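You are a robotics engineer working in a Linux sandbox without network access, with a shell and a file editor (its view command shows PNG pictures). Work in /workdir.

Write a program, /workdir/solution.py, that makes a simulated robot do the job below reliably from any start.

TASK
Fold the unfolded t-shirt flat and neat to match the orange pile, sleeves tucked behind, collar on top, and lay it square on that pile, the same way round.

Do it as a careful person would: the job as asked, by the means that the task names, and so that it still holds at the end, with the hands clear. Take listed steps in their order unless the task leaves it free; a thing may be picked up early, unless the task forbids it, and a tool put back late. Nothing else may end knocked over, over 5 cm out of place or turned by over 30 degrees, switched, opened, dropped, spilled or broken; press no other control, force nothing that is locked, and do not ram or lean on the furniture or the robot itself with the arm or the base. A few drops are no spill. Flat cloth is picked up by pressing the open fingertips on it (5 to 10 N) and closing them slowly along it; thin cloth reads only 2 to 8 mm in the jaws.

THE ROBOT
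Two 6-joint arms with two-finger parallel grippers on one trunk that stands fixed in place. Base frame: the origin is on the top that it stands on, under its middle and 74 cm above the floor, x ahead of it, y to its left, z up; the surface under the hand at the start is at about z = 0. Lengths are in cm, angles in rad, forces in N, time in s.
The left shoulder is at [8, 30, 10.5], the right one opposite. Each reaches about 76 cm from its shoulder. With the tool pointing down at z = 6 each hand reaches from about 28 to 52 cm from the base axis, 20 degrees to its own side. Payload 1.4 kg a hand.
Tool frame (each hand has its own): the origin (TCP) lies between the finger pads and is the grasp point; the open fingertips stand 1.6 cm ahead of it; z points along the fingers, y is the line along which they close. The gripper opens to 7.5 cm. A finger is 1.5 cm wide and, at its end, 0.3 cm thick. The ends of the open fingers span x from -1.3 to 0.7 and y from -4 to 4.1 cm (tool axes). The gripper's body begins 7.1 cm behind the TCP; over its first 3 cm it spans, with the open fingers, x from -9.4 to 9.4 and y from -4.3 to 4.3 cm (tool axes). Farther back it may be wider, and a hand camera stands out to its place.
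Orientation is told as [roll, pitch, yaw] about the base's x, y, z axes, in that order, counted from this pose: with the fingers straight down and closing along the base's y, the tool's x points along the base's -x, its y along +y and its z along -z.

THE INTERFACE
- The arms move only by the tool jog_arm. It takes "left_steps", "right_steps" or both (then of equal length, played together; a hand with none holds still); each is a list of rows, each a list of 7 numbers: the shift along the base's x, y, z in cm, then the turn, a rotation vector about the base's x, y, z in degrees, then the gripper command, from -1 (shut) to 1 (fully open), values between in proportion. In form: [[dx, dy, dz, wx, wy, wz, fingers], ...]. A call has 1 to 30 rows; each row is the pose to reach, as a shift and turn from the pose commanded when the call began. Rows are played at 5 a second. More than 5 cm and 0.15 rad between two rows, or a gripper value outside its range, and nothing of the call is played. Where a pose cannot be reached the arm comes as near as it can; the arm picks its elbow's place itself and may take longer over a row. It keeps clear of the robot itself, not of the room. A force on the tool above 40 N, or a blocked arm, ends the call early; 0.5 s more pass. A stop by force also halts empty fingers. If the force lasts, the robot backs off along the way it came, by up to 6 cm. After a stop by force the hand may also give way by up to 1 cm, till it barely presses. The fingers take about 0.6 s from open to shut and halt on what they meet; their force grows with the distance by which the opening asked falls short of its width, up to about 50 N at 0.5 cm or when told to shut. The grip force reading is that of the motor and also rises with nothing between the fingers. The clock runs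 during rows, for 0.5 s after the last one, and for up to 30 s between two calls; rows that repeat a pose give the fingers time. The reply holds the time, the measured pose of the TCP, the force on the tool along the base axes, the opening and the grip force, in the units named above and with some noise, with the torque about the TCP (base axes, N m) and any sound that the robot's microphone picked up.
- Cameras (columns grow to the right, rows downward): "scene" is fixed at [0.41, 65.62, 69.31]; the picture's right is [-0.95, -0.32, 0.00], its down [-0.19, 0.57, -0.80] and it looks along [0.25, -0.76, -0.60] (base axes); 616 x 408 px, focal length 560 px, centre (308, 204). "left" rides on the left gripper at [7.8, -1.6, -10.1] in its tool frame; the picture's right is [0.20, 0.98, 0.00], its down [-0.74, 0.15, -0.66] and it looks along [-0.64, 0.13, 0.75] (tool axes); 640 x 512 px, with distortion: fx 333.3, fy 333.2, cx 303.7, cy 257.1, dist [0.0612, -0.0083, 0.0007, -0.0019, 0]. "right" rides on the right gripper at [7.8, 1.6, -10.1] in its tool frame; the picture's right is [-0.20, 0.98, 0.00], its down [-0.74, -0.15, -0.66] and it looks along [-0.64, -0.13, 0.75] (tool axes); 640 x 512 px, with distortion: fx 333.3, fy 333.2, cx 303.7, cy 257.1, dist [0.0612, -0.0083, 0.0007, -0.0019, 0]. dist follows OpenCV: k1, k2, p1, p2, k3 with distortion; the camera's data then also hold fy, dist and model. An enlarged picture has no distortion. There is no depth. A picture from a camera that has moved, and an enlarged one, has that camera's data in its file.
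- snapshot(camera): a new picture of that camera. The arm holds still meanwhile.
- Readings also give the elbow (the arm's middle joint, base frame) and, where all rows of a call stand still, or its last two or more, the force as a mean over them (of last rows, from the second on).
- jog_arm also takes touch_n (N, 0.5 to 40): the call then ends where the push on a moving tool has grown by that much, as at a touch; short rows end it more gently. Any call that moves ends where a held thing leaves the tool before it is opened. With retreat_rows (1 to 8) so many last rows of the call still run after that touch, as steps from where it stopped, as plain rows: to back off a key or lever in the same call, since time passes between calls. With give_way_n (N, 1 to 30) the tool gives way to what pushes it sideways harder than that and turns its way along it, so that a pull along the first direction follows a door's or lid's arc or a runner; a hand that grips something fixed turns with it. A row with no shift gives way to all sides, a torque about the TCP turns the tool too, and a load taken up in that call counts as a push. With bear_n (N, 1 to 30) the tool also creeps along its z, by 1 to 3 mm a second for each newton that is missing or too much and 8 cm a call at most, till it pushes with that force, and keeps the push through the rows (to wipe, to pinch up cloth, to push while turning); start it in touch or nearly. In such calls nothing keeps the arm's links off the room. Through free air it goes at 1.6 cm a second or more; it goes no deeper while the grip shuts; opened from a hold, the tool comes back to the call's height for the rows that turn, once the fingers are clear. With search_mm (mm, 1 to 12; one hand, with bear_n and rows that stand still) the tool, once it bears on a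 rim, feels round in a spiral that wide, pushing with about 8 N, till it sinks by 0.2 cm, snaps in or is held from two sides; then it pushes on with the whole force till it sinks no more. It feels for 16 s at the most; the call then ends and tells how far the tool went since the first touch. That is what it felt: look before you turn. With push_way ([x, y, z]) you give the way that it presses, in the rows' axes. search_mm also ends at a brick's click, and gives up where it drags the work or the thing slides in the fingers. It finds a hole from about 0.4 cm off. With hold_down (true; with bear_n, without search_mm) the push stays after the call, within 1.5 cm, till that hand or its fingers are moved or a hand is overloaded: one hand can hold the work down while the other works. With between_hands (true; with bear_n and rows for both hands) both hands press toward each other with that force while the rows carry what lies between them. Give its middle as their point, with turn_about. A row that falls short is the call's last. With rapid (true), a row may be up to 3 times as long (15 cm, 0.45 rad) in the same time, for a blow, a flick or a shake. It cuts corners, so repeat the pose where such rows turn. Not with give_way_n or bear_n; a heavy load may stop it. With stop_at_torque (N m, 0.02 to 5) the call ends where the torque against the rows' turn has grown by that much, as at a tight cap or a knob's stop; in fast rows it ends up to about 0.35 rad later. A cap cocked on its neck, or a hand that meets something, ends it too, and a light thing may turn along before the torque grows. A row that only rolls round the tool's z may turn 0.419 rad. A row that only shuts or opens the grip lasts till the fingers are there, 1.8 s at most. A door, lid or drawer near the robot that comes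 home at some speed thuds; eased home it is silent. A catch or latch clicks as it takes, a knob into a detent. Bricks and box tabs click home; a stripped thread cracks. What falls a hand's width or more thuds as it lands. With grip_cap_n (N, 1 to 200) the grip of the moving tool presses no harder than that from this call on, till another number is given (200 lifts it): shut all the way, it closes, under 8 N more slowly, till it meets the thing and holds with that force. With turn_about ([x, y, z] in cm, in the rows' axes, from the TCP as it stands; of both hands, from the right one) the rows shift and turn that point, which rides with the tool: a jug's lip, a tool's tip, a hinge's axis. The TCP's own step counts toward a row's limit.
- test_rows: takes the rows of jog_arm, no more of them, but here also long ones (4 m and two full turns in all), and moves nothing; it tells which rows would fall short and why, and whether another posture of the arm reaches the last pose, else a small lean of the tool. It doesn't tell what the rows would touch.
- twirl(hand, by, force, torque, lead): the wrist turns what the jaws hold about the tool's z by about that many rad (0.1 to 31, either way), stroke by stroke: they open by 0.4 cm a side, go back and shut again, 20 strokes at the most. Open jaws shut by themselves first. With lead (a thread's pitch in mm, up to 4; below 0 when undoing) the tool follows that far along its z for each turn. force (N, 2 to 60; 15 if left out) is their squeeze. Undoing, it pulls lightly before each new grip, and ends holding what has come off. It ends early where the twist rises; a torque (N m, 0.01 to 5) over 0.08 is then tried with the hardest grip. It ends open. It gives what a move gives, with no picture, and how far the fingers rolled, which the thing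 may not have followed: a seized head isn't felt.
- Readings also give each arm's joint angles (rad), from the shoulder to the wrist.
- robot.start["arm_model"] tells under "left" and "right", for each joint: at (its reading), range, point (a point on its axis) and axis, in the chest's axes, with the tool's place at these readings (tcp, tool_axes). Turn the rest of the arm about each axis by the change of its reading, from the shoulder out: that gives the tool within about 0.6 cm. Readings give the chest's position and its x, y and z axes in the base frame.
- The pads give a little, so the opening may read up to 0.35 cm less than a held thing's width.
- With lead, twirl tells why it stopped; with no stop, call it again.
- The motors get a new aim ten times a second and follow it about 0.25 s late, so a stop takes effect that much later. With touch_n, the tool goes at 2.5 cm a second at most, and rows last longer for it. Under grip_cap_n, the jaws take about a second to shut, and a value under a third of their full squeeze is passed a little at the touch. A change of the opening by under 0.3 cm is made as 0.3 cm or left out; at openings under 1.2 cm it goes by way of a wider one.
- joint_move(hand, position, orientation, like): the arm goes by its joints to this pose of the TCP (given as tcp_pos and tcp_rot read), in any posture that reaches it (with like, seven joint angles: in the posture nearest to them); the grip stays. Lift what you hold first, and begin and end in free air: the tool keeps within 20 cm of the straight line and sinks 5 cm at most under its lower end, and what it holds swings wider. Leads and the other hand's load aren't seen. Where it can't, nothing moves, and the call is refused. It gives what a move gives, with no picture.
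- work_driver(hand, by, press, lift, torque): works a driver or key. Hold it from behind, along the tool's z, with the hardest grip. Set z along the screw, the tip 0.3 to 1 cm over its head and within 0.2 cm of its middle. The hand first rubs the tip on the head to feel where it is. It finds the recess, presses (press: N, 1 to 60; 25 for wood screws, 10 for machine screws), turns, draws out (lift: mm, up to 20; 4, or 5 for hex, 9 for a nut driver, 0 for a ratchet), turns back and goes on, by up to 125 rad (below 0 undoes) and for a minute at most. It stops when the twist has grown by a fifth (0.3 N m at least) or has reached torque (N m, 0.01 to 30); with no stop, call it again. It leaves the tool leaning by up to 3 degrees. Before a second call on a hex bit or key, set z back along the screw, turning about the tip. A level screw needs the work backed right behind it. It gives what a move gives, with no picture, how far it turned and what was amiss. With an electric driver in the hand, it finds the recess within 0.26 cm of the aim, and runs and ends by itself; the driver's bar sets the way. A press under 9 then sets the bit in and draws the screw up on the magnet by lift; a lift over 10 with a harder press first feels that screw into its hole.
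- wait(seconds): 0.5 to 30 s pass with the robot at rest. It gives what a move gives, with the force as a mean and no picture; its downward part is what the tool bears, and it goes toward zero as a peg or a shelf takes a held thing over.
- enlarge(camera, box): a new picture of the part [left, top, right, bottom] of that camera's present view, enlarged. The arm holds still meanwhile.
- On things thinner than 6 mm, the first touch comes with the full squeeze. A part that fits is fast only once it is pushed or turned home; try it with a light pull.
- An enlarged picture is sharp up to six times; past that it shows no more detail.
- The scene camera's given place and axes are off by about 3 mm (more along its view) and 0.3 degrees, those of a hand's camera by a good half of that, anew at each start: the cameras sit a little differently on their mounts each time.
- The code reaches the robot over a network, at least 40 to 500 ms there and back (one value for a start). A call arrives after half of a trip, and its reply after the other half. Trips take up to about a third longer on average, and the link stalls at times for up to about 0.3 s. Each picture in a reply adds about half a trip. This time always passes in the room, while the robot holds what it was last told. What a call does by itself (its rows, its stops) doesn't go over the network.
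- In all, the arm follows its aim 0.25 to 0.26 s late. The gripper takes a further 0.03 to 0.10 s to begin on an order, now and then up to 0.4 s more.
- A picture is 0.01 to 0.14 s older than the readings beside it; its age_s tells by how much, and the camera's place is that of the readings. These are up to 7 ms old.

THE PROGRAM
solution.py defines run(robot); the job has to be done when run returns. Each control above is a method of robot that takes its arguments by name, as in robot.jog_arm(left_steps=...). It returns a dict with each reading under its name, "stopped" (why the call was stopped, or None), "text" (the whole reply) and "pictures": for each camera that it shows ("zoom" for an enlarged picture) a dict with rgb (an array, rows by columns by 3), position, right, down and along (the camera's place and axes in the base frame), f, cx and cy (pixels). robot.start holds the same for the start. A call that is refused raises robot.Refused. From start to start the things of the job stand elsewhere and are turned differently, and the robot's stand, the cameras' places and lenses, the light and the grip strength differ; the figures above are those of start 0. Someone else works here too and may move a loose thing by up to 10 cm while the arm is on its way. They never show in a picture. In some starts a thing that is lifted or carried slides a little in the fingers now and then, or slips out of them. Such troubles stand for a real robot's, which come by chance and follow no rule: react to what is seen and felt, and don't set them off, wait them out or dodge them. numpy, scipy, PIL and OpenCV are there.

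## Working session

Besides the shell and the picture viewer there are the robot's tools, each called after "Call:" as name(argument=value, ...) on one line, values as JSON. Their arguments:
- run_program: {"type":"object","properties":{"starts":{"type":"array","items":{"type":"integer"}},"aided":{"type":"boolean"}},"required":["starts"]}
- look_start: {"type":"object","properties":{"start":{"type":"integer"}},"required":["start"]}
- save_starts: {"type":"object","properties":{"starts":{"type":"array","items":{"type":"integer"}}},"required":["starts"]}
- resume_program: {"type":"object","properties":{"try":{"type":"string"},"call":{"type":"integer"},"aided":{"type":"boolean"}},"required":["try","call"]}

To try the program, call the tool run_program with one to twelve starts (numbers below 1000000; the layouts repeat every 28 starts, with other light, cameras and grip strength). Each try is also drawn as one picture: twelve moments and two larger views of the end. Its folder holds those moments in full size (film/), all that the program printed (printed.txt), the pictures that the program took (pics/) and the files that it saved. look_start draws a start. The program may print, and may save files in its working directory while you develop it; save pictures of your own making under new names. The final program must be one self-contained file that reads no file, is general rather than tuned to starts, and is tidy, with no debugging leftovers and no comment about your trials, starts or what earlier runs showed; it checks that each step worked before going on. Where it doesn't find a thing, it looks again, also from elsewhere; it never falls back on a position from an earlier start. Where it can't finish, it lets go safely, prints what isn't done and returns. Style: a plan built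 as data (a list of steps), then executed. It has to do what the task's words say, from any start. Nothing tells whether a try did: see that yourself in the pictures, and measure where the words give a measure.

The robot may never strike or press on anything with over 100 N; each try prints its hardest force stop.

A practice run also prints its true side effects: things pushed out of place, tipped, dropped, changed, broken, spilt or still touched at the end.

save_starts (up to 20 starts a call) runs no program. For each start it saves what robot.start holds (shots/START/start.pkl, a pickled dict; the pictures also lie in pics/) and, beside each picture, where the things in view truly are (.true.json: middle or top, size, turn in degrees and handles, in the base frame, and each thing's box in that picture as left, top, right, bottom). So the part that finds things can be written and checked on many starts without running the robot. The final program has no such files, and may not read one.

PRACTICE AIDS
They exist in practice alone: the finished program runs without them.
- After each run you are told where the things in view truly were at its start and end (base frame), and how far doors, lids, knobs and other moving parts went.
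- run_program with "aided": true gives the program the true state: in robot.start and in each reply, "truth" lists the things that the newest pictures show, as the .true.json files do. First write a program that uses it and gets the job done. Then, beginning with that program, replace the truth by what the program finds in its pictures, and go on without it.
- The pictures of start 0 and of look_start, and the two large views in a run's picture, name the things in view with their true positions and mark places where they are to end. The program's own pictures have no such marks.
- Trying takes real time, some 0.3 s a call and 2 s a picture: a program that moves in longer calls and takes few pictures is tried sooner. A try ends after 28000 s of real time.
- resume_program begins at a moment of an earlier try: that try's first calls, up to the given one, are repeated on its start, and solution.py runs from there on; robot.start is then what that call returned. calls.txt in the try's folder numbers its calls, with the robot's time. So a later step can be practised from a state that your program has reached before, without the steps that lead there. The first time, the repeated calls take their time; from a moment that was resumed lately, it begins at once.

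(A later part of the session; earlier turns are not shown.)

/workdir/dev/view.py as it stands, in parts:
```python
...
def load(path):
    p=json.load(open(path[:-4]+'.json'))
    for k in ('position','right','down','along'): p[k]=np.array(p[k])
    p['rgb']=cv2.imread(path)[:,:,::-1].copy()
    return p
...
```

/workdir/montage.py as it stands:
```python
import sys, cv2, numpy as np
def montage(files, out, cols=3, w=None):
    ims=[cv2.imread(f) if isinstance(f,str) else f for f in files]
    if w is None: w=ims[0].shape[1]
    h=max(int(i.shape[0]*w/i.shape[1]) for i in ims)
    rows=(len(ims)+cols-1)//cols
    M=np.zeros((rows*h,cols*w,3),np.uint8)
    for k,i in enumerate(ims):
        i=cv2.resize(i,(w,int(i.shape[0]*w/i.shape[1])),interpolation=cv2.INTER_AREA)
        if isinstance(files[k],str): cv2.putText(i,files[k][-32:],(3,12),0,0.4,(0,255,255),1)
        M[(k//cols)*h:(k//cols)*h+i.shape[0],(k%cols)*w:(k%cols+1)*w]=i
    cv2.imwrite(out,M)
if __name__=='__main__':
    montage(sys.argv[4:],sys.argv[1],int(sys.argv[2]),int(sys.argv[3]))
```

View /tmp/m.png

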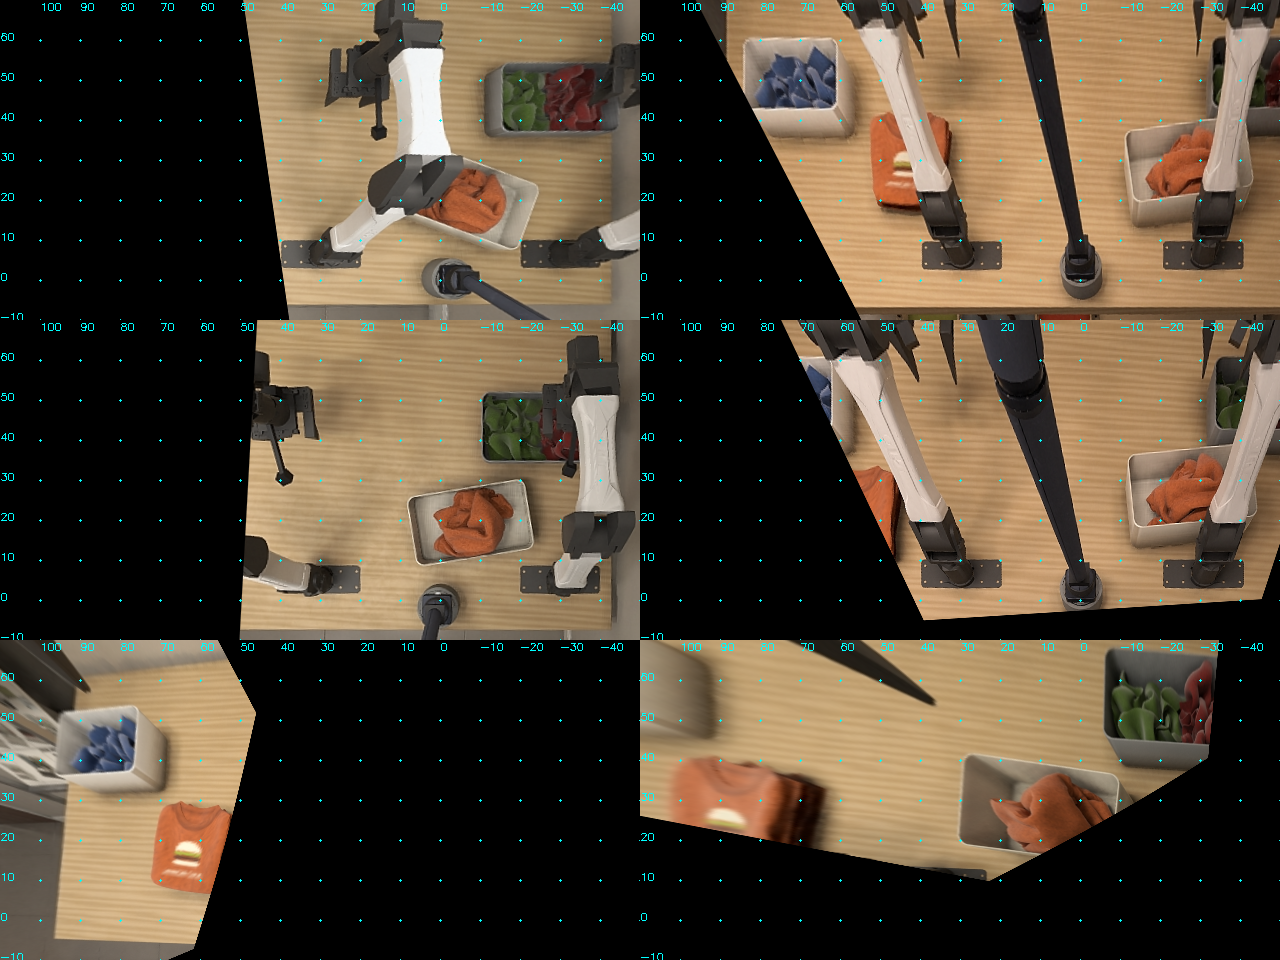

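```bash
cd /workdir; python3 - <<'E'
import pickle,numpy as np
for i in (0,1,5):
  S=pickle.load(open(f'shots/{i}/start.pkl','rb'))
  for h in ('left','right'):
    m=S['arm_model'][h];P=np.array(m['point']);A=np.array(m['axis']);q=m['at']
    u=P[3]-P[1];f=P[4]-P[3]
    # wrist centre
    t=np.linalg.lstsq(np.c_[A[5],-A[6]],P[6]-P[5],rcond=None)[0];W=P[5]+t[0]*A[5]
    T=np.array(m['tool_axes'])
    w=W-P[4]
    print(h,np.linalg.norm(u),np.arctan2(u[0],u[2])-q[1],np.linalg.norm(f),np.arctan2(f[0],f[2])-q[1]-q[3],np.linalg.norm(w),np.arctan2(w[0],w[2])%(2*np.pi)-q[1]-q[3]-q[4],T@(np.array(m['tcp'])-W))
  for c in ('left','right'):
    p=S['pictures'][c]
    from scipy.spatial.transform import Rotation as Rot
    R=Rot.from_euler('xyz',S[c+'_tcp_rot']).as_matrix()@np.diag([-1,1,-1])
    print('   cam',c,(R.T@(p['position']-S[c+'_tcp_pos'])).round(2),(R.T@p['along']).round(3),(R.T@p['right']).round(3),p['f'],p['cx'],p['cy'],p['rgb'].shape)
for i in range(30):
    S=pickle.load(open(f'shots/{i}/start.pkl','rb'))
    p=S['pictures']['left'];s=S['pictures']['scene']
    R=Rot.from_euler('xyz',S['left_tcp_rot']).as_matrix()@np.diag([-1,1,-1])
    print(i,(R.T@(p['position']-S['left_tcp_pos'])).round(1),(R.T@p['along']).round(2),p['f'],p['rgb'].shape,s['rgb'].shape,(s['position']-s['along']*s['position'][2]/s['along'][2]).round(),S['left_tcp_pos'])
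E
```

```text
left 26.40566984569791 -0.00025751732045498077 25.225055004895427 -0.2399860103915683 7.4014989044887605 -0.00019265532437540145 [ 4.39862069e+00 -1.03280487e-03  1.66297318e+01]
right 26.40501467524682 6.896312864557164e-05 25.22294392016919 -0.23996776676611287 7.399415012958908 0.0006444350359280371 [ 4.39437841e+00 -6.99734851e-03  1.66295835e+01]
   cam left [  7.82  -1.62 -10.01] [-0.642  0.133  0.755] [ 0.202  0.979 -0.   ] 333.3 303.7 257.1 (512, 640, 3)
   cam right [  7.76   1.51 -10.11] [-0.642 -0.133  0.755] [-0.203  0.979 -0.001] 333.3 303.7 257.1 (512, 640, 3)
left 26.40421557251796 -0.0001470574197220409 25.223342363770904 -0.24008782865568046 7.3976325615220695 -0.00081403306657446 [4.40224987e+00 5.22279246e-03 1.66352585e+01]
right 26.407697741378364 3.2952804865926666e-06 25.221221223406296 -0.24004146299475693 7.403852103206667 -0.00023194471448717557 [4.40597316e+00 3.96890132e-05 1.66210857e+01]
   cam left [  7.8   -1.58 -10.03] [-0.644  0.133  0.753] [ 0.202  0.979 -0.   ] 333.3 303.7 257.1 (512, 640, 3)
   cam right [  7.86   1.53 -10.09] [-0.643 -0.133  0.754] [-0.204  0.979 -0.001] 333.3 303.7 257.1 (512, 640, 3)
left 26.400187499334166 -0.000127805791313107 25.23160716244607 -0.2399804745972698 7.3956684121658105 0.0011273598138492602 [ 4.39575913e+00 -2.84461928e-03  1.66293532e+01]
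right 26.4050317174587 6.896312864557164e-05 25.223068806154416 -0.24031776676611294 7.4047518547849185 0.0004440714158933101 [ 4.39579497e+00 -1.18825401e-03  1.66301293e+01]
   cam left [  7.79  -1.57 -10.02] [-0.643  0.134  0.754] [0.204 0.979 0.001] 333.3 303.7 257.1 (512, 640, 3)
   cam right [  7.86   1.61 -10.12] [-0.642 -0.134  0.755] [-0.202  0.979  0.002] 333.3 303.7 257.1 (512, 640, 3)
0 [  7.8  -1.6 -10. ] [-0.64  0.13  0.75] 333.3 (512, 640, 3) (408, 616, 3) [ 29. -21.   0.] [39.7, 29.77, 13.23]
1 [  7.8  -1.6 -10. ] [-0.64  0.13  0.75] 333.3 (512, 640, 3) (408, 616, 3) [ 22. -12.   0.] [39.75, 29.81, 12.37]
2 [  7.7  -1.6 -10. ] [-0.64  0.13  0.75] 333.3 (512, 640, 3) (408, 616, 3) [36.  1.  0.] [39.81, 29.81, 13.3]
3 [  7.7  -1.6 -10.1] [-0.64  0.13  0.75] 333.3 (512, 640, 3) (408, 616, 3) [20. -9.  0.] [39.69, 29.8, 13.22]
4 [  7.8  -1.6 -10. ] [-0.64  0.13  0.75] 333.3 (512, 640, 3) (408, 616, 3) [ 35. -23.   0.] [39.78, 29.77, 12.25]
5 [  7.8  -1.6 -10. ] [-0.64  0.13  0.75] 333.3 (512, 640, 3) (408, 616, 3) [35. -0.  0.] [39.79, 29.8, 13.18]
6 [  7.7  -1.6 -10. ] [-0.64  0.13  0.76] 333.3 (512, 640, 3) (408, 616, 3) [22. -8.  0.] [39.98, 29.77, 11.56]
7 [  7.7  -1.6 -10. ] [-0.64  0.13  0.75] 333.3 (512, 640, 3) (408, 616, 3) [58. 12.  0.] [39.74, 29.8, 13.16]
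8 [  7.7  -1.7 -10. ] [-0.64  0.13  0.75] 333.3 (512, 640, 3) (408, 616, 3) [20. -7.  0.] [39.85, 29.76, 13.22]
9 [  7.7  -1.6 -10. ] [-0.64  0.13  0.75] 333.3 (512, 640, 3) (408, 616, 3) [ 32. -23.   0.] [39.85, 29.78, 13.11]
10 [  7.7  -1.7 -10. ] [-0.64  0.13  0.76] 333.3 (512, 640, 3) (408, 616, 3) [18. -6.  0.] [39.85, 29.79, 13.14]
11 [  7.8  -1.6 -10. ] [-0.64  0.13  0.75] 333.3 (512, 640, 3) (408, 616, 3) [ 43. -23.   0.] [39.71, 29.8, 13.16]
12 [  7.8  -1.6 -10. ] [-0.64  0.13  0.75] 333.3 (512, 640, 3) (408, 616, 3) [ 24. -18.   0.] [39.87, 29.83, 13.11]
13 [  7.8  -1.7 -10. ] [-0.64  0.13  0.75] 333.3 (512, 640, 3) (408, 616, 3) [21. -2.  0.] [39.93, 29.77, 11.36]
14 [  7.8  -1.6 -10. ] [-0.64  0.13  0.75] 333.3 (512, 640, 3) (408, 616, 3) [16. -6.  0.] [39.89, 29.79, 13.15]
15 [  7.7  -1.7 -10. ] [-0.64  0.14  0.75] 333.3 (512, 640, 3) (408, 616, 3) [19. -7.  0.] [39.92, 29.76, 12.46]
16 [  7.8  -1.5 -10. ] [-0.64  0.13  0.75] 333.3 (512, 640, 3) (408, 616, 3) [32. 10.  0.] [39.72, 29.79, 13.26]
17 [  7.7  -1.6 -10.1] [-0.64  0.13  0.75] 333.3 (512, 640, 3) (408, 616, 3) [ 32. -25.   0.] [39.87, 29.78, 13.13]
18 [  7.7  -1.7 -10.1] [-0.64  0.13  0.76] 333.3 (512, 640, 3) (408, 616, 3) [41. -0.  0.] [39.83, 29.78, 12.88]
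19 [  7.8  -1.6 -10. ] [-0.64  0.13  0.75] 333.3 (512, 640, 3) (408, 616, 3) [ 30. -15.   0.] [39.83, 29.78, 13.53]
20 [  7.8  -1.6 -10. ] [-0.64  0.13  0.75] 333.3 (512, 640, 3) (408, 616, 3) [ 28. -18.   0.] [39.92, 29.84, 11.73]
21 [  7.8  -1.5 -10. ] [-0.64  0.13  0.76] 333.3 (512, 640, 3) (408, 616, 3) [ 34. -29.   0.] [39.7, 29.76, 12.99]
22 [  7.7  -1.7 -10. ] [-0.64  0.13  0.75] 333.3 (512, 640, 3) (408, 616, 3) [ 27. -23.   0.] [39.82, 29.77, 13.26]
23 [  7.7  -1.6 -10. ] [-0.64  0.13  0.75] 333.3 (512, 640, 3) (408, 616, 3) [ 42. -27.   0.] [39.79, 29.79, 13.17]
24 [  7.7  -1.6 -10. ] [-0.64  0.13  0.75] 333.3 (512, 640, 3) (408, 616, 3) [38. -1.  0.] [39.87, 29.83, 12.37]
25 [  7.7  -1.6 -10. ] [-0.64  0.13  0.76] 333.3 (512, 640, 3) (408, 616, 3) [ 42. -29.   0.] [39.91, 29.77, 12.15]
26 [  7.7  -1.6 -10. ] [-0.64  0.14  0.75] 333.3 (512, 640, 3) (408, 616, 3) [ 23. -14.   0.] [39.93, 29.76, 12.27]
27 [  7.8  -1.7 -10. ] [-0.64  0.13  0.75] 333.3 (512, 640, 3) (408, 616, 3) [26. -7.  0.] [39.72, 29.78, 13.2]
28 [  7.8  -1.6 -10. ] [-0.64  0.13  0.75] 333.3 (512, 640, 3) (408, 616, 3) [21. -9.  0.] [39.68, 29.77, 13.25]
29 [  7.8  -1.6 -10. ] [-0.64  0.13  0.75] 333.3 (512, 640, 3) (408, 616, 3) [17. -5.  0.] [39.79, 29.8, 12.39]
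```

```bash
cd /workdir; cat > dev/base.py <<'E'
import numpy as np, time, json, pickle, cv2
from scipy.spatial.transform import Rotation as Rot

HANDS = ("left", "right")
SIDE = {"left": 1.0, "right": -1.0}
DOWN = np.diag([-1.0, 1.0, -1.0])
UPPER, FORE, CRANK, WRIST = 26.4, 25.22, 0.24, 7.4
TCP_OFF = np.array([4.4, 0.0, 16.63])
Q_LO = np.array([-2.55, -1.53, 0.04, -1.53, -1.53, -2.05])
Q_HI = np.array([2.55, 2.05, 3.05, 1.53, 1.53, 2.05])

def rot(axis, deg):
    return Rot.from_euler(axis, deg, degrees=True).as_matrix()

def tool(yaw=0, lean=0, roll=0, spin=0):
    """heading yaw, fingers leaning outward by lean, sideways by roll, and spun about themselves"""
    return rot("z", yaw) @ rot("y", -lean) @ rot("x", roll) @ rot("z", spin) @ DOWN

def foot(h):
    return np.array([6.0, 30.0 * SIDE[h], 10.5])

def fk(h, q):
    yaw, a, b, c, roll, spin = q
    ang = np.array([a, a + b - CRANK, a + b + c])
    L = np.array([UPPER, FORE, WRIST])
    r, z = 2.0 + L @ np.sin(ang), L @ np.cos(ang)
    R = tool(*np.degrees([yaw, np.pi - ang[2], roll, spin]))
    return foot(h) + [r * np.cos(yaw), r * np.sin(yaw), z] + R @ TCP_OFF, R

def ik(h, p, R):
    w = np.asarray(p, float) - R @ TCP_OFF - foot(h)
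    yaw = np.arctan2(w[1], w[0])
    pitch, roll, spin = Rot.from_matrix(rot("z", -np.degrees(yaw)) @ R @ DOWN).as_euler("YXZ")
    last = np.pi + pitch
    r, z = np.hypot(w[0], w[1]) - 2.0 - WRIST * np.sin(last), w[2] - WRIST * np.cos(last)
    c = (r * r + z * z - UPPER ** 2 - FORE ** 2) / (2 * UPPER * FORE)
    if abs(c) > 1:
        return None
    bend = np.arccos(c)
    a = np.arctan2(r, z) - np.arctan2(FORE * np.sin(bend), UPPER + FORE * c)
    return np.array([yaw, a, bend + CRANK, last - a - bend - CRANK, roll, spin])

def margin(h, p, R):
    q = ik(h, p, R)
    return -9.0 if q is None else float(min((q - Q_LO).min(), (Q_HI - q).min()))

def heading(h, p):
    d = np.asarray(p)[:2] - foot(h)[:2]
    return np.degrees(np.arctan2(d[1], d[0]))

class Arms:
    def __init__(s, robot):
        s.robot = robot
        s.last = robot.start
        s.cmd = {h: s.read(h) for h in HANDS}
        s.grip = {h: 1.0 if s.last[h+'_finger_gap']>6 else -1.0 for h in HANDS}
    def read(s, h):
        return np.array(s.last[h + "_tcp_pos"], float), Rot.from_euler("xyz", s.last[h + "_tcp_rot"]).as_matrix() @ DOWN
    def go(s, speed=18, turn=38, hold=0, n=None, joint=False, **kw):
        goal = {h: kw.pop(h) for h in HANDS if h in kw}
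        fn = {}
        need = 1
        for h, g in goal.items():
            p0, R0 = s.cmd[h]
            if margin(h,g[0],g[1])<0: print('UNREACH',h,g[0],ik(h,g[0],g[1]))
            if joint:
                q0, q1 = ik(h, p0, R0), ik(h, g[0], g[1])
                fn[h] = lambda t, h=h, q0=q0, q1=q1: fk(h, q0 + t * (q1 - q0))
            else:
                w = Rot.from_matrix(g[1] @ R0.T).as_rotvec()
                fn[h] = lambda t, p0=p0, R0=R0, w=w, g=g: (p0 + t * (np.array(g[0]) - p0), Rot.from_rotvec(w * t).as_matrix() @ R0)
            S = [fn[h](t) for t in np.linspace(0, 1, 11)]
            for (a, A), (b, B) in zip(S, S[1:]):
                need = max(need, np.linalg.norm(a - b) / speed * 50, np.degrees(Rot.from_matrix(A @ B.T).magnitude()) / turn * 50)
        n = n or int(np.ceil(need))
        path = {}
        for h, g in goal.items():
            gr = g[2] if len(g) > 2 else s.grip[h]
            ts = list(np.arange(1, n + 1) / n) + [1] * hold
            path[h] = [(*fn[h](t), s.grip[h] + t * (gr - s.grip[h])) for t in ts]
        return s.play(path, **kw)
    def play(s, path, **kw):
        n = len(next(iter(path.values())))
        for i in range(0, n, 30):
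            args = {}
            for h, rows in path.items():
                p0, R0 = s.cmd[h]
                args[h + "_steps"] = [[*map(float, p - p0), *map(float, Rot.from_matrix(R @ R0.T).as_rotvec(degrees=True)), float(np.clip(g,-1,1))] for p, R, g in rows[i:i + 30]]
            t=time.time(); t0=s.last['time']
            s.last = s.robot.jog_arm(**args, **kw)
            for h, rows in path.items():
                p, R, g = rows[i:i + 30][-1]
                s.cmd[h] = (p, R); s.grip[h] = g
                print(f"t={s.last['time']} real {time.time()-t:.1f}/{s.last['time']-t0:.1f}",h,'cmd',np.round(p,1),'at',s.last[h+'_tcp_pos'],'F',s.last[h+'_force'],'gap',s.last[h+'_finger_gap'],s.last[h+'_grip_force'])
            extra=[l for l in s.last['text'].split('\n') if not l.startswith(('left_','right_','time','chest','left joints','right joints'))]
            if extra: print('   >>',extra)
            if s.last["stopped"]:
                print("stopped:", s.last["stopped"])
                for h in path: s.cmd[h] = s.read(h)
                break
        return s.last
    def snap(s,c):
        r=s.robot.snapshot(camera=c)
        for t in r.get('truth',[]):
            if t['name']=='orange t-shirt': print('   shirt',{k:t[k] for k in ('own_corners','neck','lies_open','top_z')})
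        return r['pictures'][c]
E
cat > /tmp/t.py <<'E'
import sys; sys.path.insert(0,'/workdir/dev')
from base import *
print(ik('left',[39.7,29.77,13.23],tool()), fk('left',ik('left',[30,10,20],tool(10,20,30,40)))[0])
# best overhead views
from scipy.optimize import differential_evolution as de
CAM={'left':(np.array([7.8,-1.6,-10.1]),np.array([[.2,.98,0],[-.74,.15,-.66],[-.64,.13,.75]])),'right':(np.array([7.8,1.6,-10.1]),np.array([[-.2,.98,0],[-.74,-.15,-.66],[-.64,-.13,.75]]))}
for h,c in (('left',(38,25)),('left',(38,5)),('right',(38,25)),('right',(38,5))):
    pts=np.array([[c[0]+a,c[1]+b,0] for a in (-22,22) for b in (-25,25)])
    def f(q):
        p,R=fk(h,q);C=p+R@CAM[h][0];d=(pts-C)@R@CAM[h][1].T
        u=d[:,0]/np.maximum(d[:,2],1)*333+304;v=d[:,1]/np.maximum(d[:,2],1)*333+257
        out=np.maximum(0,np.maximum(np.maximum(-u,u-640),np.maximum(-v,v-260))).sum()
        e=np.degrees(np.arctan2(np.hypot(*(C[:2]-c)),C[2]))
        return out*.2+e-.3*C[2]
    r=de(f,list(zip(Q_LO+.05,Q_HI-.05)),seed=1,maxiter=60,popsize=12)
    p,R=fk(h,r.x);print(h,c,r.fun,r.x.round(2),p.round(),(p+R@CAM[h][0]).round(),(R@CAM[h][1][2]).round(2))
E
time python3 /tmp/t.py
```

```text
[-0.00603667  0.43119209  1.26929179  1.44110877  0.          0.00603667] [30. 10. 20.]
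left (38, 25) 27.14456081553552 [ 0.25 -0.09  1.21  1.47 -0.47  2.  ] [39. 27. 36.] [37. 25. 49.] [ 0.11  0.16 -0.97]
left (38, 5) 28.595108773866844 [-0.11 -0.27  1.2   1.48 -0.46  2.  ] [31. 16. 41.] [26. 16. 53.] [ 0.33  0.11 -0.93]
right (38, 25) 24.489220554934533 [ 1.81  0.1   0.88  1.47 -0.82  1.98] [13.  5. 44.] [12. -2. 55.] [-0.01  0.53 -0.84]
right (38, 5) 37.197922123969065 [-0.16 -0.44  1.6   1.38  0.82 -1.91] [ 29. -18.  37.] [ 25. -21.  50.] [ 0.27  0.12 -0.95]
real	0m4.306s
user	0m4.389s
sys	0m0.131s
```

```bash
cd /workdir; cat dev/base.py > solution.py; cat >> solution.py <<'E'

def run(robot):
    a=Arms(robot)
    L='left';Rr='right'
    sh=[t for t in robot.start['truth'] if t['name']=='orange t-shirt'][0]
    c=np.array(sh['centre'])
    a.go(left=fk(L,[-0.9,0.15,1.3,1.45,-0.45,1.7]),right=([25,-30,25],tool(0,30)),joint=True,hold=1)
    a.snap(L)
    hd=heading(L,c)
    a.go(left=([c[0],c[1],20],tool(hd,20)),joint=True)
    a.snap(L)
    a.go(left=([c[0],c[1],6],tool(hd,10)),speed=10)
    a.snap(L)
    a.go(left=([c[0],c[1],6],tool(hd,10),-1),n=5,hold=2)
    a.snap(L)
    a.go(left=([c[0],c[1],30],tool(hd,40)))
    a.snap('scene')
    a.go(left=([c[0]+5,c[1]+5,50],tool(hd,85)))
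    a.snap('scene')
    a.go(left=([38,15,50],tool(-25,85)),right=([22,-18,22],tool(60,45)),joint=True,hold=5)
    a.snap('scene');a.snap(Rr);a.snap(L)
    a.go(left=([38,0,40],tool(-35,70)),joint=True)
    a.go(left=([36,40,5],tool(15,25)),speed=15)
    a.snap('scene')
    a.go(left=([36,40,5],tool(15,25),1),n=3)
    a.go(left=([36,40,20],tool(15,25),1))
    a.go(left=fk(L,[0.25,-0.09,1.21,1.47,-0.47,2.0]),joint=True,hold=2)
    a.snap(L);a.snap('scene')
    robot.enlarge(camera=L,box=[160,0,480,256])
E
```

```text
(no output)
```

Call:
run_program(starts=[27], aided=true)

```text
start 27: the program ran to its end; ended at 39 s after 25 calls; force stops 0; side effects: none; picture: runs/005_start27/film.png
truly, at the start (base frame, cm): orange t-shirt middle [20.2, -8.1, 3.9], its own corners (two of the hem, then the upper outer ends) [[21.4, -2.8, 0.5], [22.0, -9.3, 0.6], [23.6, -16.1, 0.5], [15.0, -2.1, 0.5]], the middle of its top edge [21.6, -13.5, 4.5], 17% lying open; red napkin middle [43.3, -31.1, 2.0], its own corners [[35.5, -36.4, 2.3], [51.3, -37.0, 0.7], [51.2, -24.7, 0.5], [35.8, -24.8, 1.0]], 24% lying open; napkin tub middle [43.3, -24.5, 3.0], turned -90.0 degrees; green napkin middle [43.4, -17.8, 2.0], its own corners [[36.3, -26.6, 0.6], [50.9, -25.8, 0.6], [51.2, -12.2, 0.7], [35.4, -12.8, 0.5]], 27% lying open; laundry tub middle [20.6, -8.0, 3.5], turned -81.0 degrees
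truly, at the end (base frame, cm): orange t-shirt middle [33.7, 30.9, 2.1], its own corners (two of the hem, then the upper outer ends) [[27.3, 14.3, 0.2], [30.8, 14.9, 1.3], [40.2, 29.5, 0.1], [37.4, 19.5, 2.0]], the middle of its top edge [41.4, 42.8, 0.4], 31% lying open; laundry tub middle [20.6, -8.0, 3.5], turned -81.0 degrees; green napkin middle [43.4, -17.8, 2.0], its own corners [[36.3, -26.6, 0.6], [50.9, -25.8, 0.6], [51.2, -12.2, 0.7], [35.4, -12.8, 0.5]], 27% lying open; napkin tub middle [43.3, -24.5, 3.0], turned -90.0 degrees; red napkin middle [43.3, -31.1, 2.0], its own corners [[35.5, -36.4, 2.3], [51.3, -37.0, 0.7], [51.2, -24.7, 0.5], [35.8, -24.8, 1.0]], 24% lying open
[20.2 -8.1  6. ] at [20.28, -8.18, 5.96] F [0.7, -0.6, 1.2] gap 0.72 23.6
   shirt {'own_corners': [[21.5, -2.5, 0.5], [22.5, -9.4, 0.5], [23.6, -16.5, 0.5], [14.9, -2.0, 0.5]], 'neck': [20.6, -14.3, 3.5], 'lies_open': 0.18, 'top_z': 8.9}
t=20.4 real 11.0/2.0 left cmd [20.2 -8.1 30. ] at [20.02, -8.06, 29.85] F [-2.1, 5.1, -6.9] gap 0.72 23.8
   shirt {'own_corners': [[15.4, -3.8, 1.8], [17.1, -7.9, 2.2], [20.6, -15.2, 15.8], [12.2, -10.1, 11.8]], 'neck': [22.2, -17.6, 29.4], 'lies_open': 0.14, 'top_z': 33.1}
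t=22.3 real 8.5/1.9 left cmd [25.2 -3.1 50. ] at [25.26, -3.08, 49.6] F [0.8, -2.6, 4.8] gap 0.68 23.4
   shirt {'own_corners': [[20.8, -1.4, 20.3], [24.1, -2.6, 21.3], [26.5, -10.7, 38.8], [21.3, -11.5, 32.6]], 'neck': [26.9, -10.0, 54.0], 'lies_open': 0.11, 'top_z': 55.5}
t=25.8 real 16.3/3.5 left cmd [38. 15. 50.] at [37.92, 14.94, 49.68] F [1.2, -0.6, 2.6] gap 0.68 22.6
t=25.8 real 16.3/3.5 right cmd [ 22. -18.  22.] at [21.99, -18.06, 21.97] F [0.0, -0.6, 0.1] gap 7.49 0.0
   shirt {'own_corners': [[32.4, 14.0, 20.7], [35.6, 15.3, 21.7], [43.3, 12.0, 39.3], [39.1, 7.5, 33.0]], 'neck': [42.8, 13.2, 53.5], 'lies_open': 0.11, 'top_z': 55.7}
   shirt {'own_corners': [[32.4, 13.8, 20.8], [35.5, 15.1, 21.7], [43.2, 11.9, 39.3], [39.0, 7.5, 33.0]], 'neck': [42.9, 13.2, 53.5], 'lies_open': 0.11, 'top_z': 55.7}
   shirt {'own_corners': [[32.2, 13.6, 20.8], [35.2, 15.1, 21.8], [43.2, 12.0, 39.3], [38.8, 7.5, 33.0]], 'neck': [42.8, 13.2, 53.5], 'lies_open': 0.11, 'top_z': 55.7}
t=27.8 real 8.4/2.0 left cmd [38.  0. 40.] at [37.91, 0.04, 39.8] F [0.1, -0.8, 2.6] gap 0.68 22.6
t=31.9 real 18.5/4.1 left cmd [36. 40.  5.] at [35.91, 39.82, 5.05] F [-2.9, -1.5, -0.2] gap 0.68 21.9
   shirt {'own_corners': [[27.3, 14.3, 0.3], [30.9, 15.0, 1.3], [40.2, 29.6, 0.1], [37.4, 19.6, 2.6]], 'neck': [41.8, 43.2, 1.4], 'lies_open': 0.3, 'top_z': 7.9}
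t=33.4 real 4.7/1.5 left cmd [36. 40.  5.] at [35.93, 39.96, 5.05] F [-1.1, -2.0, -0.5] gap 7.45 0.1
t=35.0 real 1.4/1.6 left cmd [36. 40. 20.] at [36.02, 39.96, 19.98] F [-4.3, -1.8, -2.7] gap 7.45 0.1
t=39.1 real 1.9/4.1 left cmd [39.1 27.  36.4] at [39.15, 27.05, 36.36] F [-0.7, -1.2, -2.1] gap 7.45 0.0
   shirt {'own_corners': [[27.3, 14.3, 0.2], [30.8, 14.9, 1.3], [40.2, 29.5, 0.1], [37.4, 19.5, 2.0]], 'neck': [41.4, 42.8, 0.4], 'lies_open': 0.31, 'top_z': 7.5}
   shirt {'own_corners': [[27.3, 14.3, 0.2], [30.8, 14.9, 1.3], [40.2, 29.5, 0.1], [37.4, 19.5, 2.0]], 'neck': [41.4, 42.8, 0.4], 'lies_open': 0.31, 'top_z': 7.5}
```

```bash
cd /workdir; head -12 runs/005_start27/printed.txt | cut -c1-200; python3 montage.py /tmp/m.png 4 480 $(ls runs/005_start27/pics/*.png | grep -v /000)
```

```text
t=3.4 real 1.7/3.4 left cmd [19.  -4.3 25.8] at [19.03, -4.29, 25.57] F [1.7, -2.0, 2.2] gap 7.49 0.1
t=3.4 real 1.7/3.4 right cmd [ 25. -30.  25.] at [24.96, -29.92, 24.94] F [0.6, -0.1, 1.9] gap 7.49 0.1
   shirt {'own_corners': [[21.4, -2.8, 0.5], [22.0, -9.3, 0.6], [23.6, -16.1, 0.5], [15.0, -2.1, 0.5]], 'neck': [21.6, -13.5, 4.5], 'lies_open': 0.17, 'top_z': 11.5}
t=7.2 real 1.9/3.8 left cmd [20.2 -8.1 20. ] at [20.15, -8.07, 20.11] F [-1.2, 4.0, -2.1] gap 7.49 0.1
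   shirt {'own_corners': [[21.4, -2.8, 0.5], [22.0, -9.3, 0.6], [23.6, -16.1, 0.5], [15.0, -2.1, 0.5]], 'neck': [21.6, -13.5, 4.5], 'lies_open': 0.17, 'top_z': 11.5}
t=9.5 real 4.6/2.3 left cmd [20.2 -8.1  6. ] at [20.3, -8.16, 6.1] F [0.0, 0.6, 2.0] gap 7.49 0.2
   shirt {'own_corners': [[21.5, -2.6, 0.5], [22.5, -9.4, 0.5], [23.6, -16.4, 0.5], [15.0, -2.1, 0.5]], 'neck': [21.1, -14.1, 3.6], 'lies_open': 0.18, 'top_z': 8.8}
t=18.4 real 49.2/8.9 left cmd [20.2 -8.1  6. ] at [20.28, -8.18, 5.96] F [0.7, -0.6, 1.2] gap 0.72 23.6
   shirt {'own_corners': [[21.5, -2.5, 0.5], [22.5, -9.4, 0.5], [23.6, -16.5, 0.5], [14.9, -2.0, 0.5]], 'neck': [20.6, -14.3, 3.5], 'lies_open': 0.18, 'top_z': 8.9}
t=20.4 real 11.0/2.0 left cmd [20.2 -8.1 30. ] at [20.02, -8.06, 29.85] F [-2.1, 5.1, -6.9] gap 0.72 23.8
   shirt {'own_corners': [[15.4, -3.8, 1.8], [17.1, -7.9, 2.2], [20.6, -15.2, 15.8], [12.2, -10.1, 11.8]], 'neck': [22.2, -17.6, 29.4], 'lies_open': 0.14, 'top_z': 33.1}
t=22.3 real 8.5/1.9 left cmd [25.2 -3.1 50. ] at [25.26, -3.08, 49.6] F [0.8, -2.6, 4.8] gap 0.68 23.4
```

View /tmp/m.png

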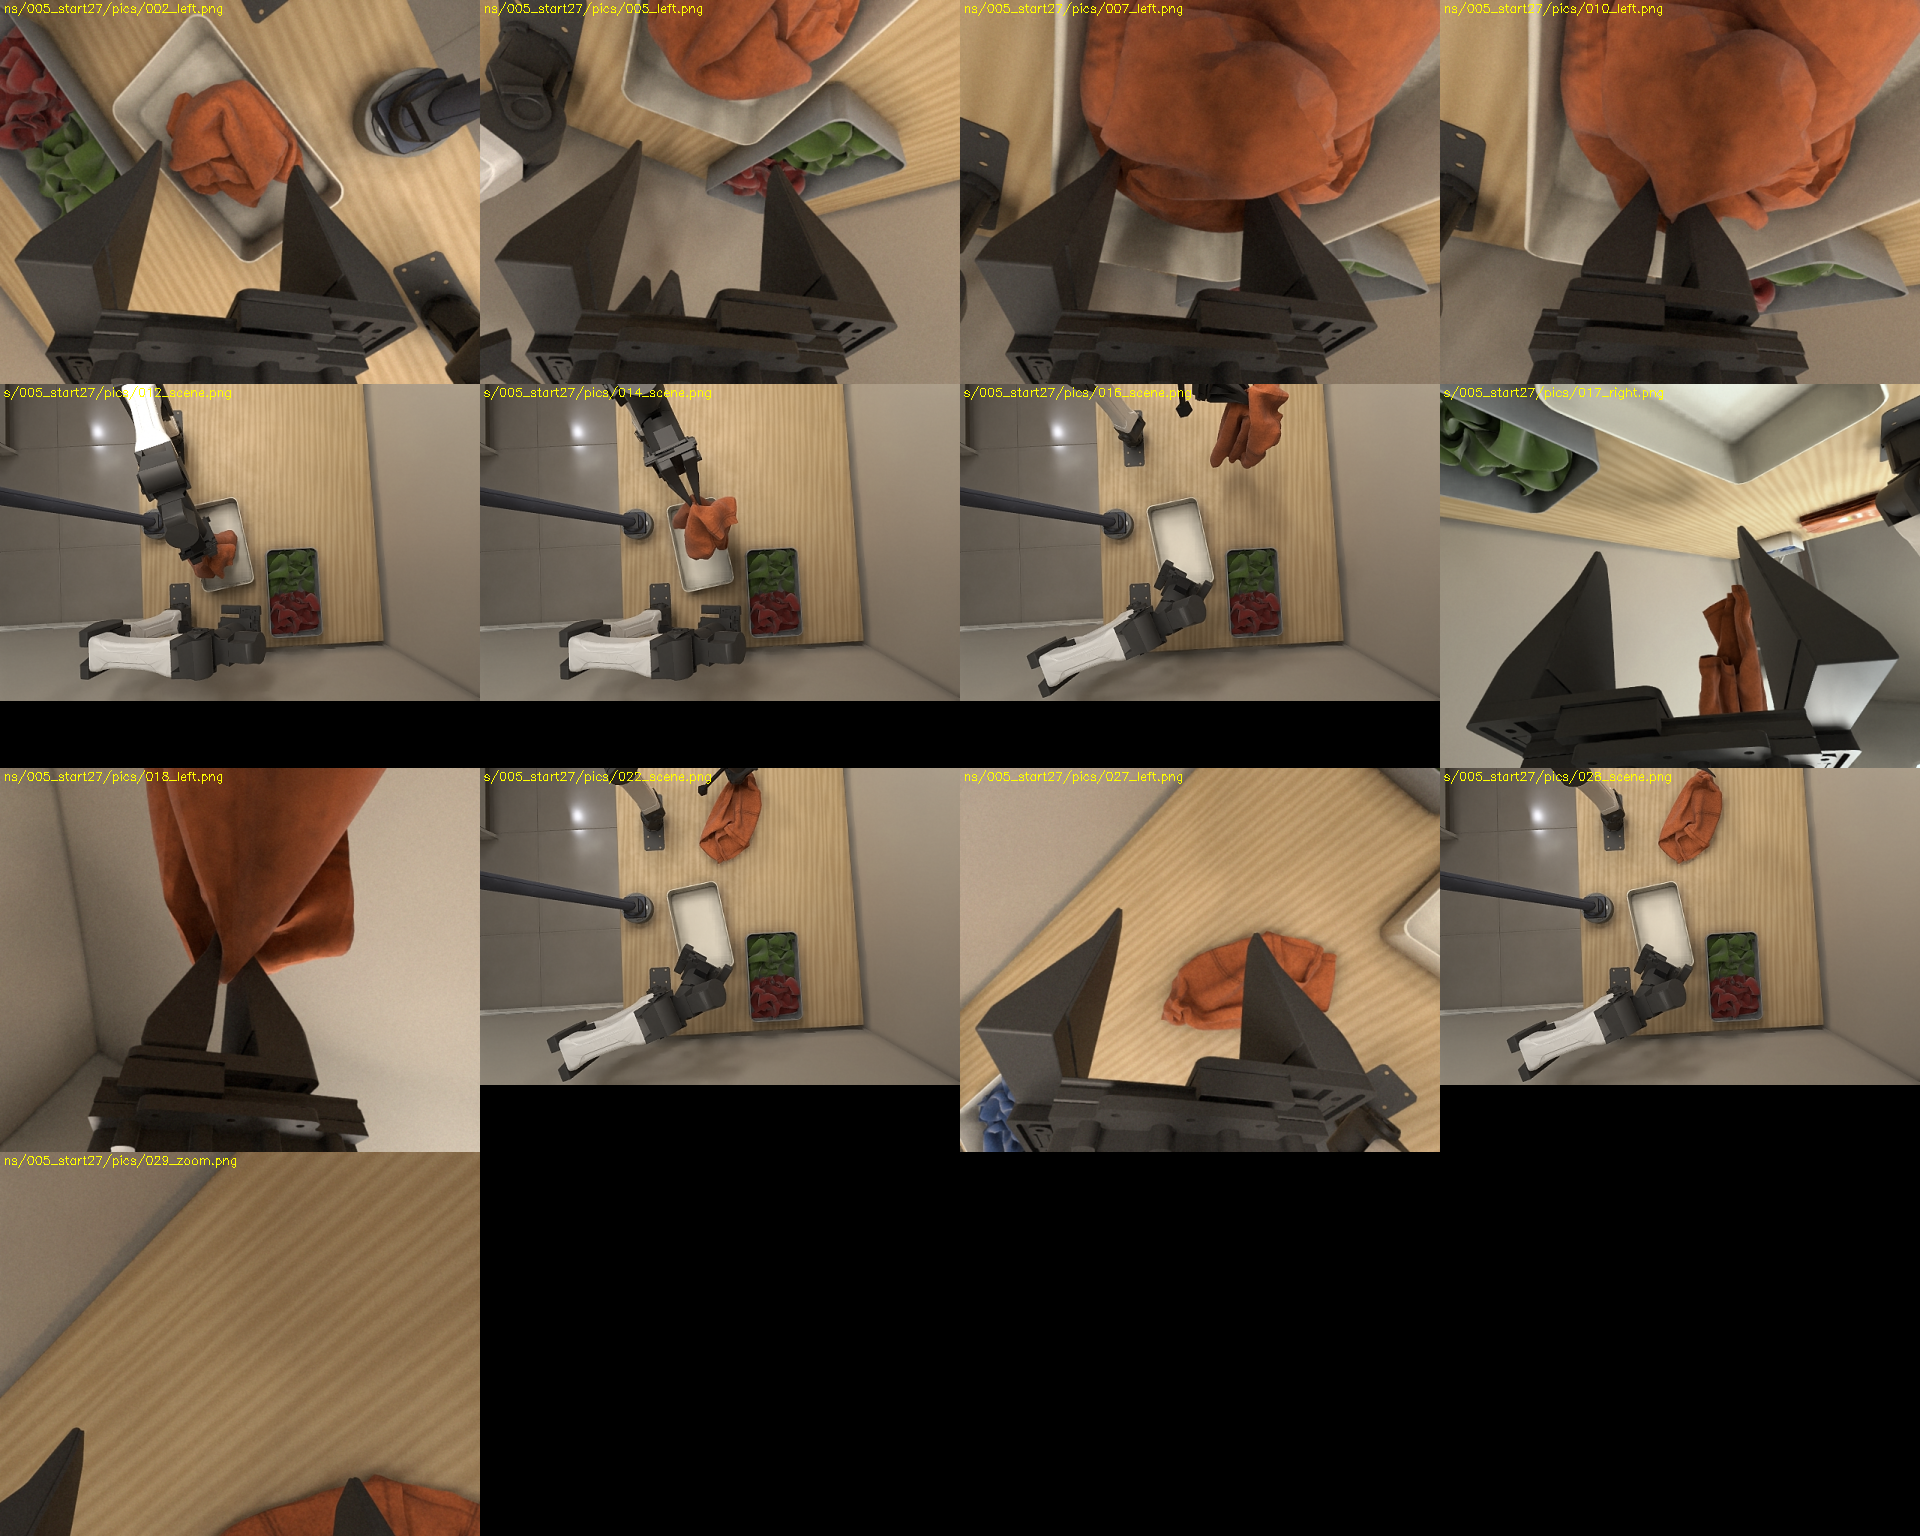

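```bash
cd /workdir; cat dev/base.py > solution.py; cat >> solution.py <<'E'

def run(robot):
    a=Arms(robot)
    L='left';Rr='right'
    a.go(left=fk(L,[0.0,-0.15,1.35,1.47,-0.75,2.0]),joint=True,hold=2)
    p=a.snap(L)
    hsv=cv2.cvtColor(p['rgb'],cv2.COLOR_RGB2HSV)
    m=(hsv[...,0]<12)&(hsv[...,1]>160)&(hsv[...,2]>60)
    m=cv2.morphologyEx(m.astype(np.uint8),cv2.MORPH_OPEN,np.ones((5,5)))
    y,x=np.nonzero(m)
    r=robot.enlarge(camera=L,box=[int(x.min()-10),int(y.min()-10),int(x.max()+10),int(y.max()+10)])
    print({k:(v if k!='rgb' else v.shape) for k,v in r['pictures']['zoom'].items()},r['text'])
    a.go(left=fk(L,[1.05,-0.15,1.45,1.47,-0.65,2.0]),joint=True,hold=2)
    p=a.snap(L)
    hsv=cv2.cvtColor(p['rgb'],cv2.COLOR_RGB2HSV)
    m=(hsv[...,0]<12)&(hsv[...,1]>160)&(hsv[...,2]>60)
    m=cv2.morphologyEx(m.astype(np.uint8),cv2.MORPH_OPEN,np.ones((5,5)))
    n,lab,st,_=cv2.connectedComponentsWithStats(m)
    for x,y,w,h,ar in st[1:]:
        if ar>2000: r=robot.enlarge(camera=L,box=[int(max(x-10,0)),int(max(y-10,0)),int(min(640,x+w+10)),int(min(512,y+h+10))])
    print(r['truth'])
E
```

```text
(no output)
```

Call:
resume_program(try="runs/005_start27", call=22, aided=true)

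```text
start 27: the program crashed; ended at 41 s after 3 calls; force stops 0; side effects: none; picture: runs/006_start27/film.png
truly, at the start (base frame, cm): orange t-shirt middle [20.2, -8.1, 3.9], its own corners (two of the hem, then the upper outer ends) [[21.4, -2.8, 0.5], [22.0, -9.3, 0.6], [23.6, -16.1, 0.5], [15.0, -2.1, 0.5]], the middle of its top edge [21.6, -13.5, 4.5], 17% lying open; red napkin middle [43.3, -31.1, 2.0], its own corners [[35.5, -36.4, 2.3], [51.3, -37.0, 0.7], [51.2, -24.7, 0.5], [35.8, -24.8, 1.0]], 24% lying open; napkin tub middle [43.3, -24.5, 3.0], turned -90.0 degrees; green napkin middle [43.4, -17.8, 2.0], its own corners [[36.3, -26.6, 0.6], [50.9, -25.8, 0.6], [51.2, -12.2, 0.7], [35.4, -12.8, 0.5]], 27% lying open; laundry tub middle [20.6, -8.0, 3.5], turned -81.0 degrees
truly, at the end (base frame, cm): orange t-shirt middle [33.7, 30.9, 2.1], its own corners (two of the hem, then the upper outer ends) [[27.3, 14.3, 0.2], [30.8, 14.9, 1.3], [40.2, 29.5, 0.1], [37.4, 19.5, 2.0]], the middle of its top edge [41.4, 42.8, 0.4], 31% lying open; laundry tub middle [20.6, -8.0, 3.5], turned -81.0 degrees; green napkin middle [43.4, -17.8, 2.0], its own corners [[36.3, -26.6, 0.6], [50.9, -25.8, 0.6], [51.2, -12.2, 0.7], [35.4, -12.8, 0.5]], 27% lying open; napkin tub middle [43.3, -24.5, 3.0], turned -90.0 degrees; red napkin middle [43.3, -31.1, 2.0], its own corners [[35.5, -36.4, 2.3], [51.3, -37.0, 0.7], [51.2, -24.7, 0.5], [35.8, -24.8, 1.0]], 24% lying open
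t=40.9 real 0.9/1.8 left cmd [34.  15.7 36.9] at [33.91, 15.65, 36.85] F [0.1, -0.5, 0.9] gap 7.45 0.1
   shirt {'own_corners': [[27.3, 14.3, 0.2], [30.8, 14.9, 1.3], [40.2, 29.5, 0.1], [37.4, 19.5, 2.0]], 'neck': [41.4, 42.8, 0.4], 'lies_open': 0.31, 'top_z': 7.5}
Traceback (most recent call last):
  File "solution.py", line 117, in run
    r=robot.enlarge(camera=L,box=[int(x.min()-10),int(y.min()-10),int(x.max()+10),int(y.max()+10)])
Refused: -10 is not a number from 0 to 512
```

```bash
cd /workdir; d=$(ls -d runs/* | tail -1); ls $d/pics; python3 montage.py /tmp/m.png 2 800 $(ls $d/pics/*.png | tail -5)
```

```text
030_left.json
030_left.png
```

View /tmp/m.png

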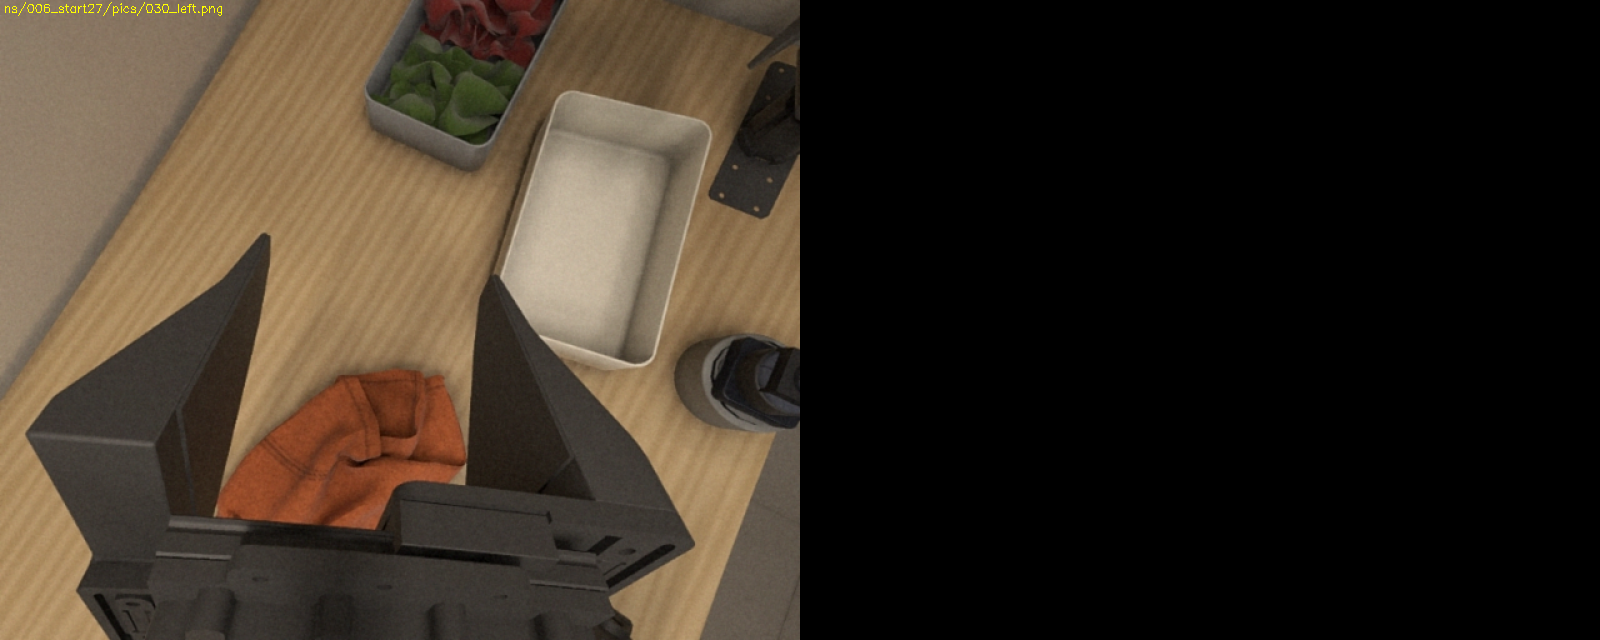

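```bash
cd /workdir; cat >> dev/base.py <<'E'

CAM={'left':(np.array([7.8,-1.6,-10.1]),np.array([[.202,.979,0],[-.738,.152,-.657],[-.643,.133,.754]])),'right':(np.array([7.8,1.6,-10.1]),np.array([[-.202,.979,0],[-.738,-.152,-.657],[-.643,-.133,.754]]))}
def view_pose(h,c,rx,ry,vmax=250,sign=1):
    from scipy.optimize import minimize
    pts=np.array([[c[0]+a*rx,c[1]+b*ry,0] for a,b in ((1,0),(-1,0),(0,1),(0,-1),(.8,.8),(-.8,.8),(.8,-.8),(-.8,-.8))])
    def f(q):
        p,R=fk(h,q);C=p+R@CAM[h][0];d=(pts-C)@R@CAM[h][1].T
        u=d[:,0]/np.maximum(d[:,2],1)*333+304;v=d[:,1]/np.maximum(d[:,2],1)*333+257
        out=np.maximum(0,np.maximum(np.maximum(15-u,u-625),np.maximum(15-v,v-vmax))).sum()
        return out*.1+np.hypot(*(C[:2]-c[:2]))/C[2]*50+.1*C[2]+max(0,22-p[2])*5
    hd=np.radians(heading(h,c))
    r=minimize(f,[hd,0,1.3,1.4,-.4*sign,1.8*sign],method='Powell',bounds=list(zip(Q_LO+.08,Q_HI-.08)))
    r=minimize(f,r.x,method='Nelder-Mead',bounds=list(zip(Q_LO+.08,Q_HI-.08)))
    return fk(h,r.x)
def project(p,P):
    d=np.asarray(P,float)-p['position']
    z=d@p['along'];zz=np.maximum(z,1e-3)
    x=d@p['right']/zz;y=d@p['down']/zz
    r2=x*x+y*y
    if 'dist' in p:
        k1,k2,p1,p2,k3=p['dist'];s=1+k1*r2+k2*r2*r2+k3*r2**3
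        x,y=x*s+2*p1*x*y+p2*(r2+2*x*x),y*s+p1*(r2+2*y*y)+2*p2*x*y
    uv=np.stack([p['cx']+p['f']*x,p['cy']+p.get('fy',p['f'])*y],-1)
    uv[(z<1)|(r2>3)]=-1e4
    return uv
def zoom(a,h,p,c,rx,ry):
    uv=project(p,[[c[0]+i*rx,c[1]+j*ry,0] for i,j in ((1,0),(-1,0),(0,1),(0,-1),(.8,.8),(-.8,.8),(.8,-.8),(-.8,-.8))])
    lo=np.clip(uv.min(0),0,[600,470]);hi=np.clip(uv.max(0),30,[640,512])
    r=a.robot.enlarge(camera=h,box=[int(lo[0]),int(lo[1]),int(hi[0]),int(hi[1])])
    return r['pictures']['zoom']
E
cat dev/base.py > solution.py; cat >> solution.py <<'E'

def run(robot):
    a=Arms(robot)
    L='left';Rr='right'
    c=np.array([34,29.])
    a.go(left=view_pose(L,c,14,20),joint=True,hold=2)
    p=a.snap(L)
    z=zoom(a,L,p,c,14,20)
    print({k:(v if k!='rgb' else v.shape) for k,v in z.items()})
    c=np.array([22,65.])
    a.go(left=view_pose(L,c,22,22),joint=True,hold=2)
    r=robot.snapshot(camera=L);p=r['pictures'][L]
    t=[t for t in r['truth'] if 'folded' in t['name']];print(t)
    zoom(a,L,p,t[0]['centre'],17,17)
E
```

```text
(no output)
```

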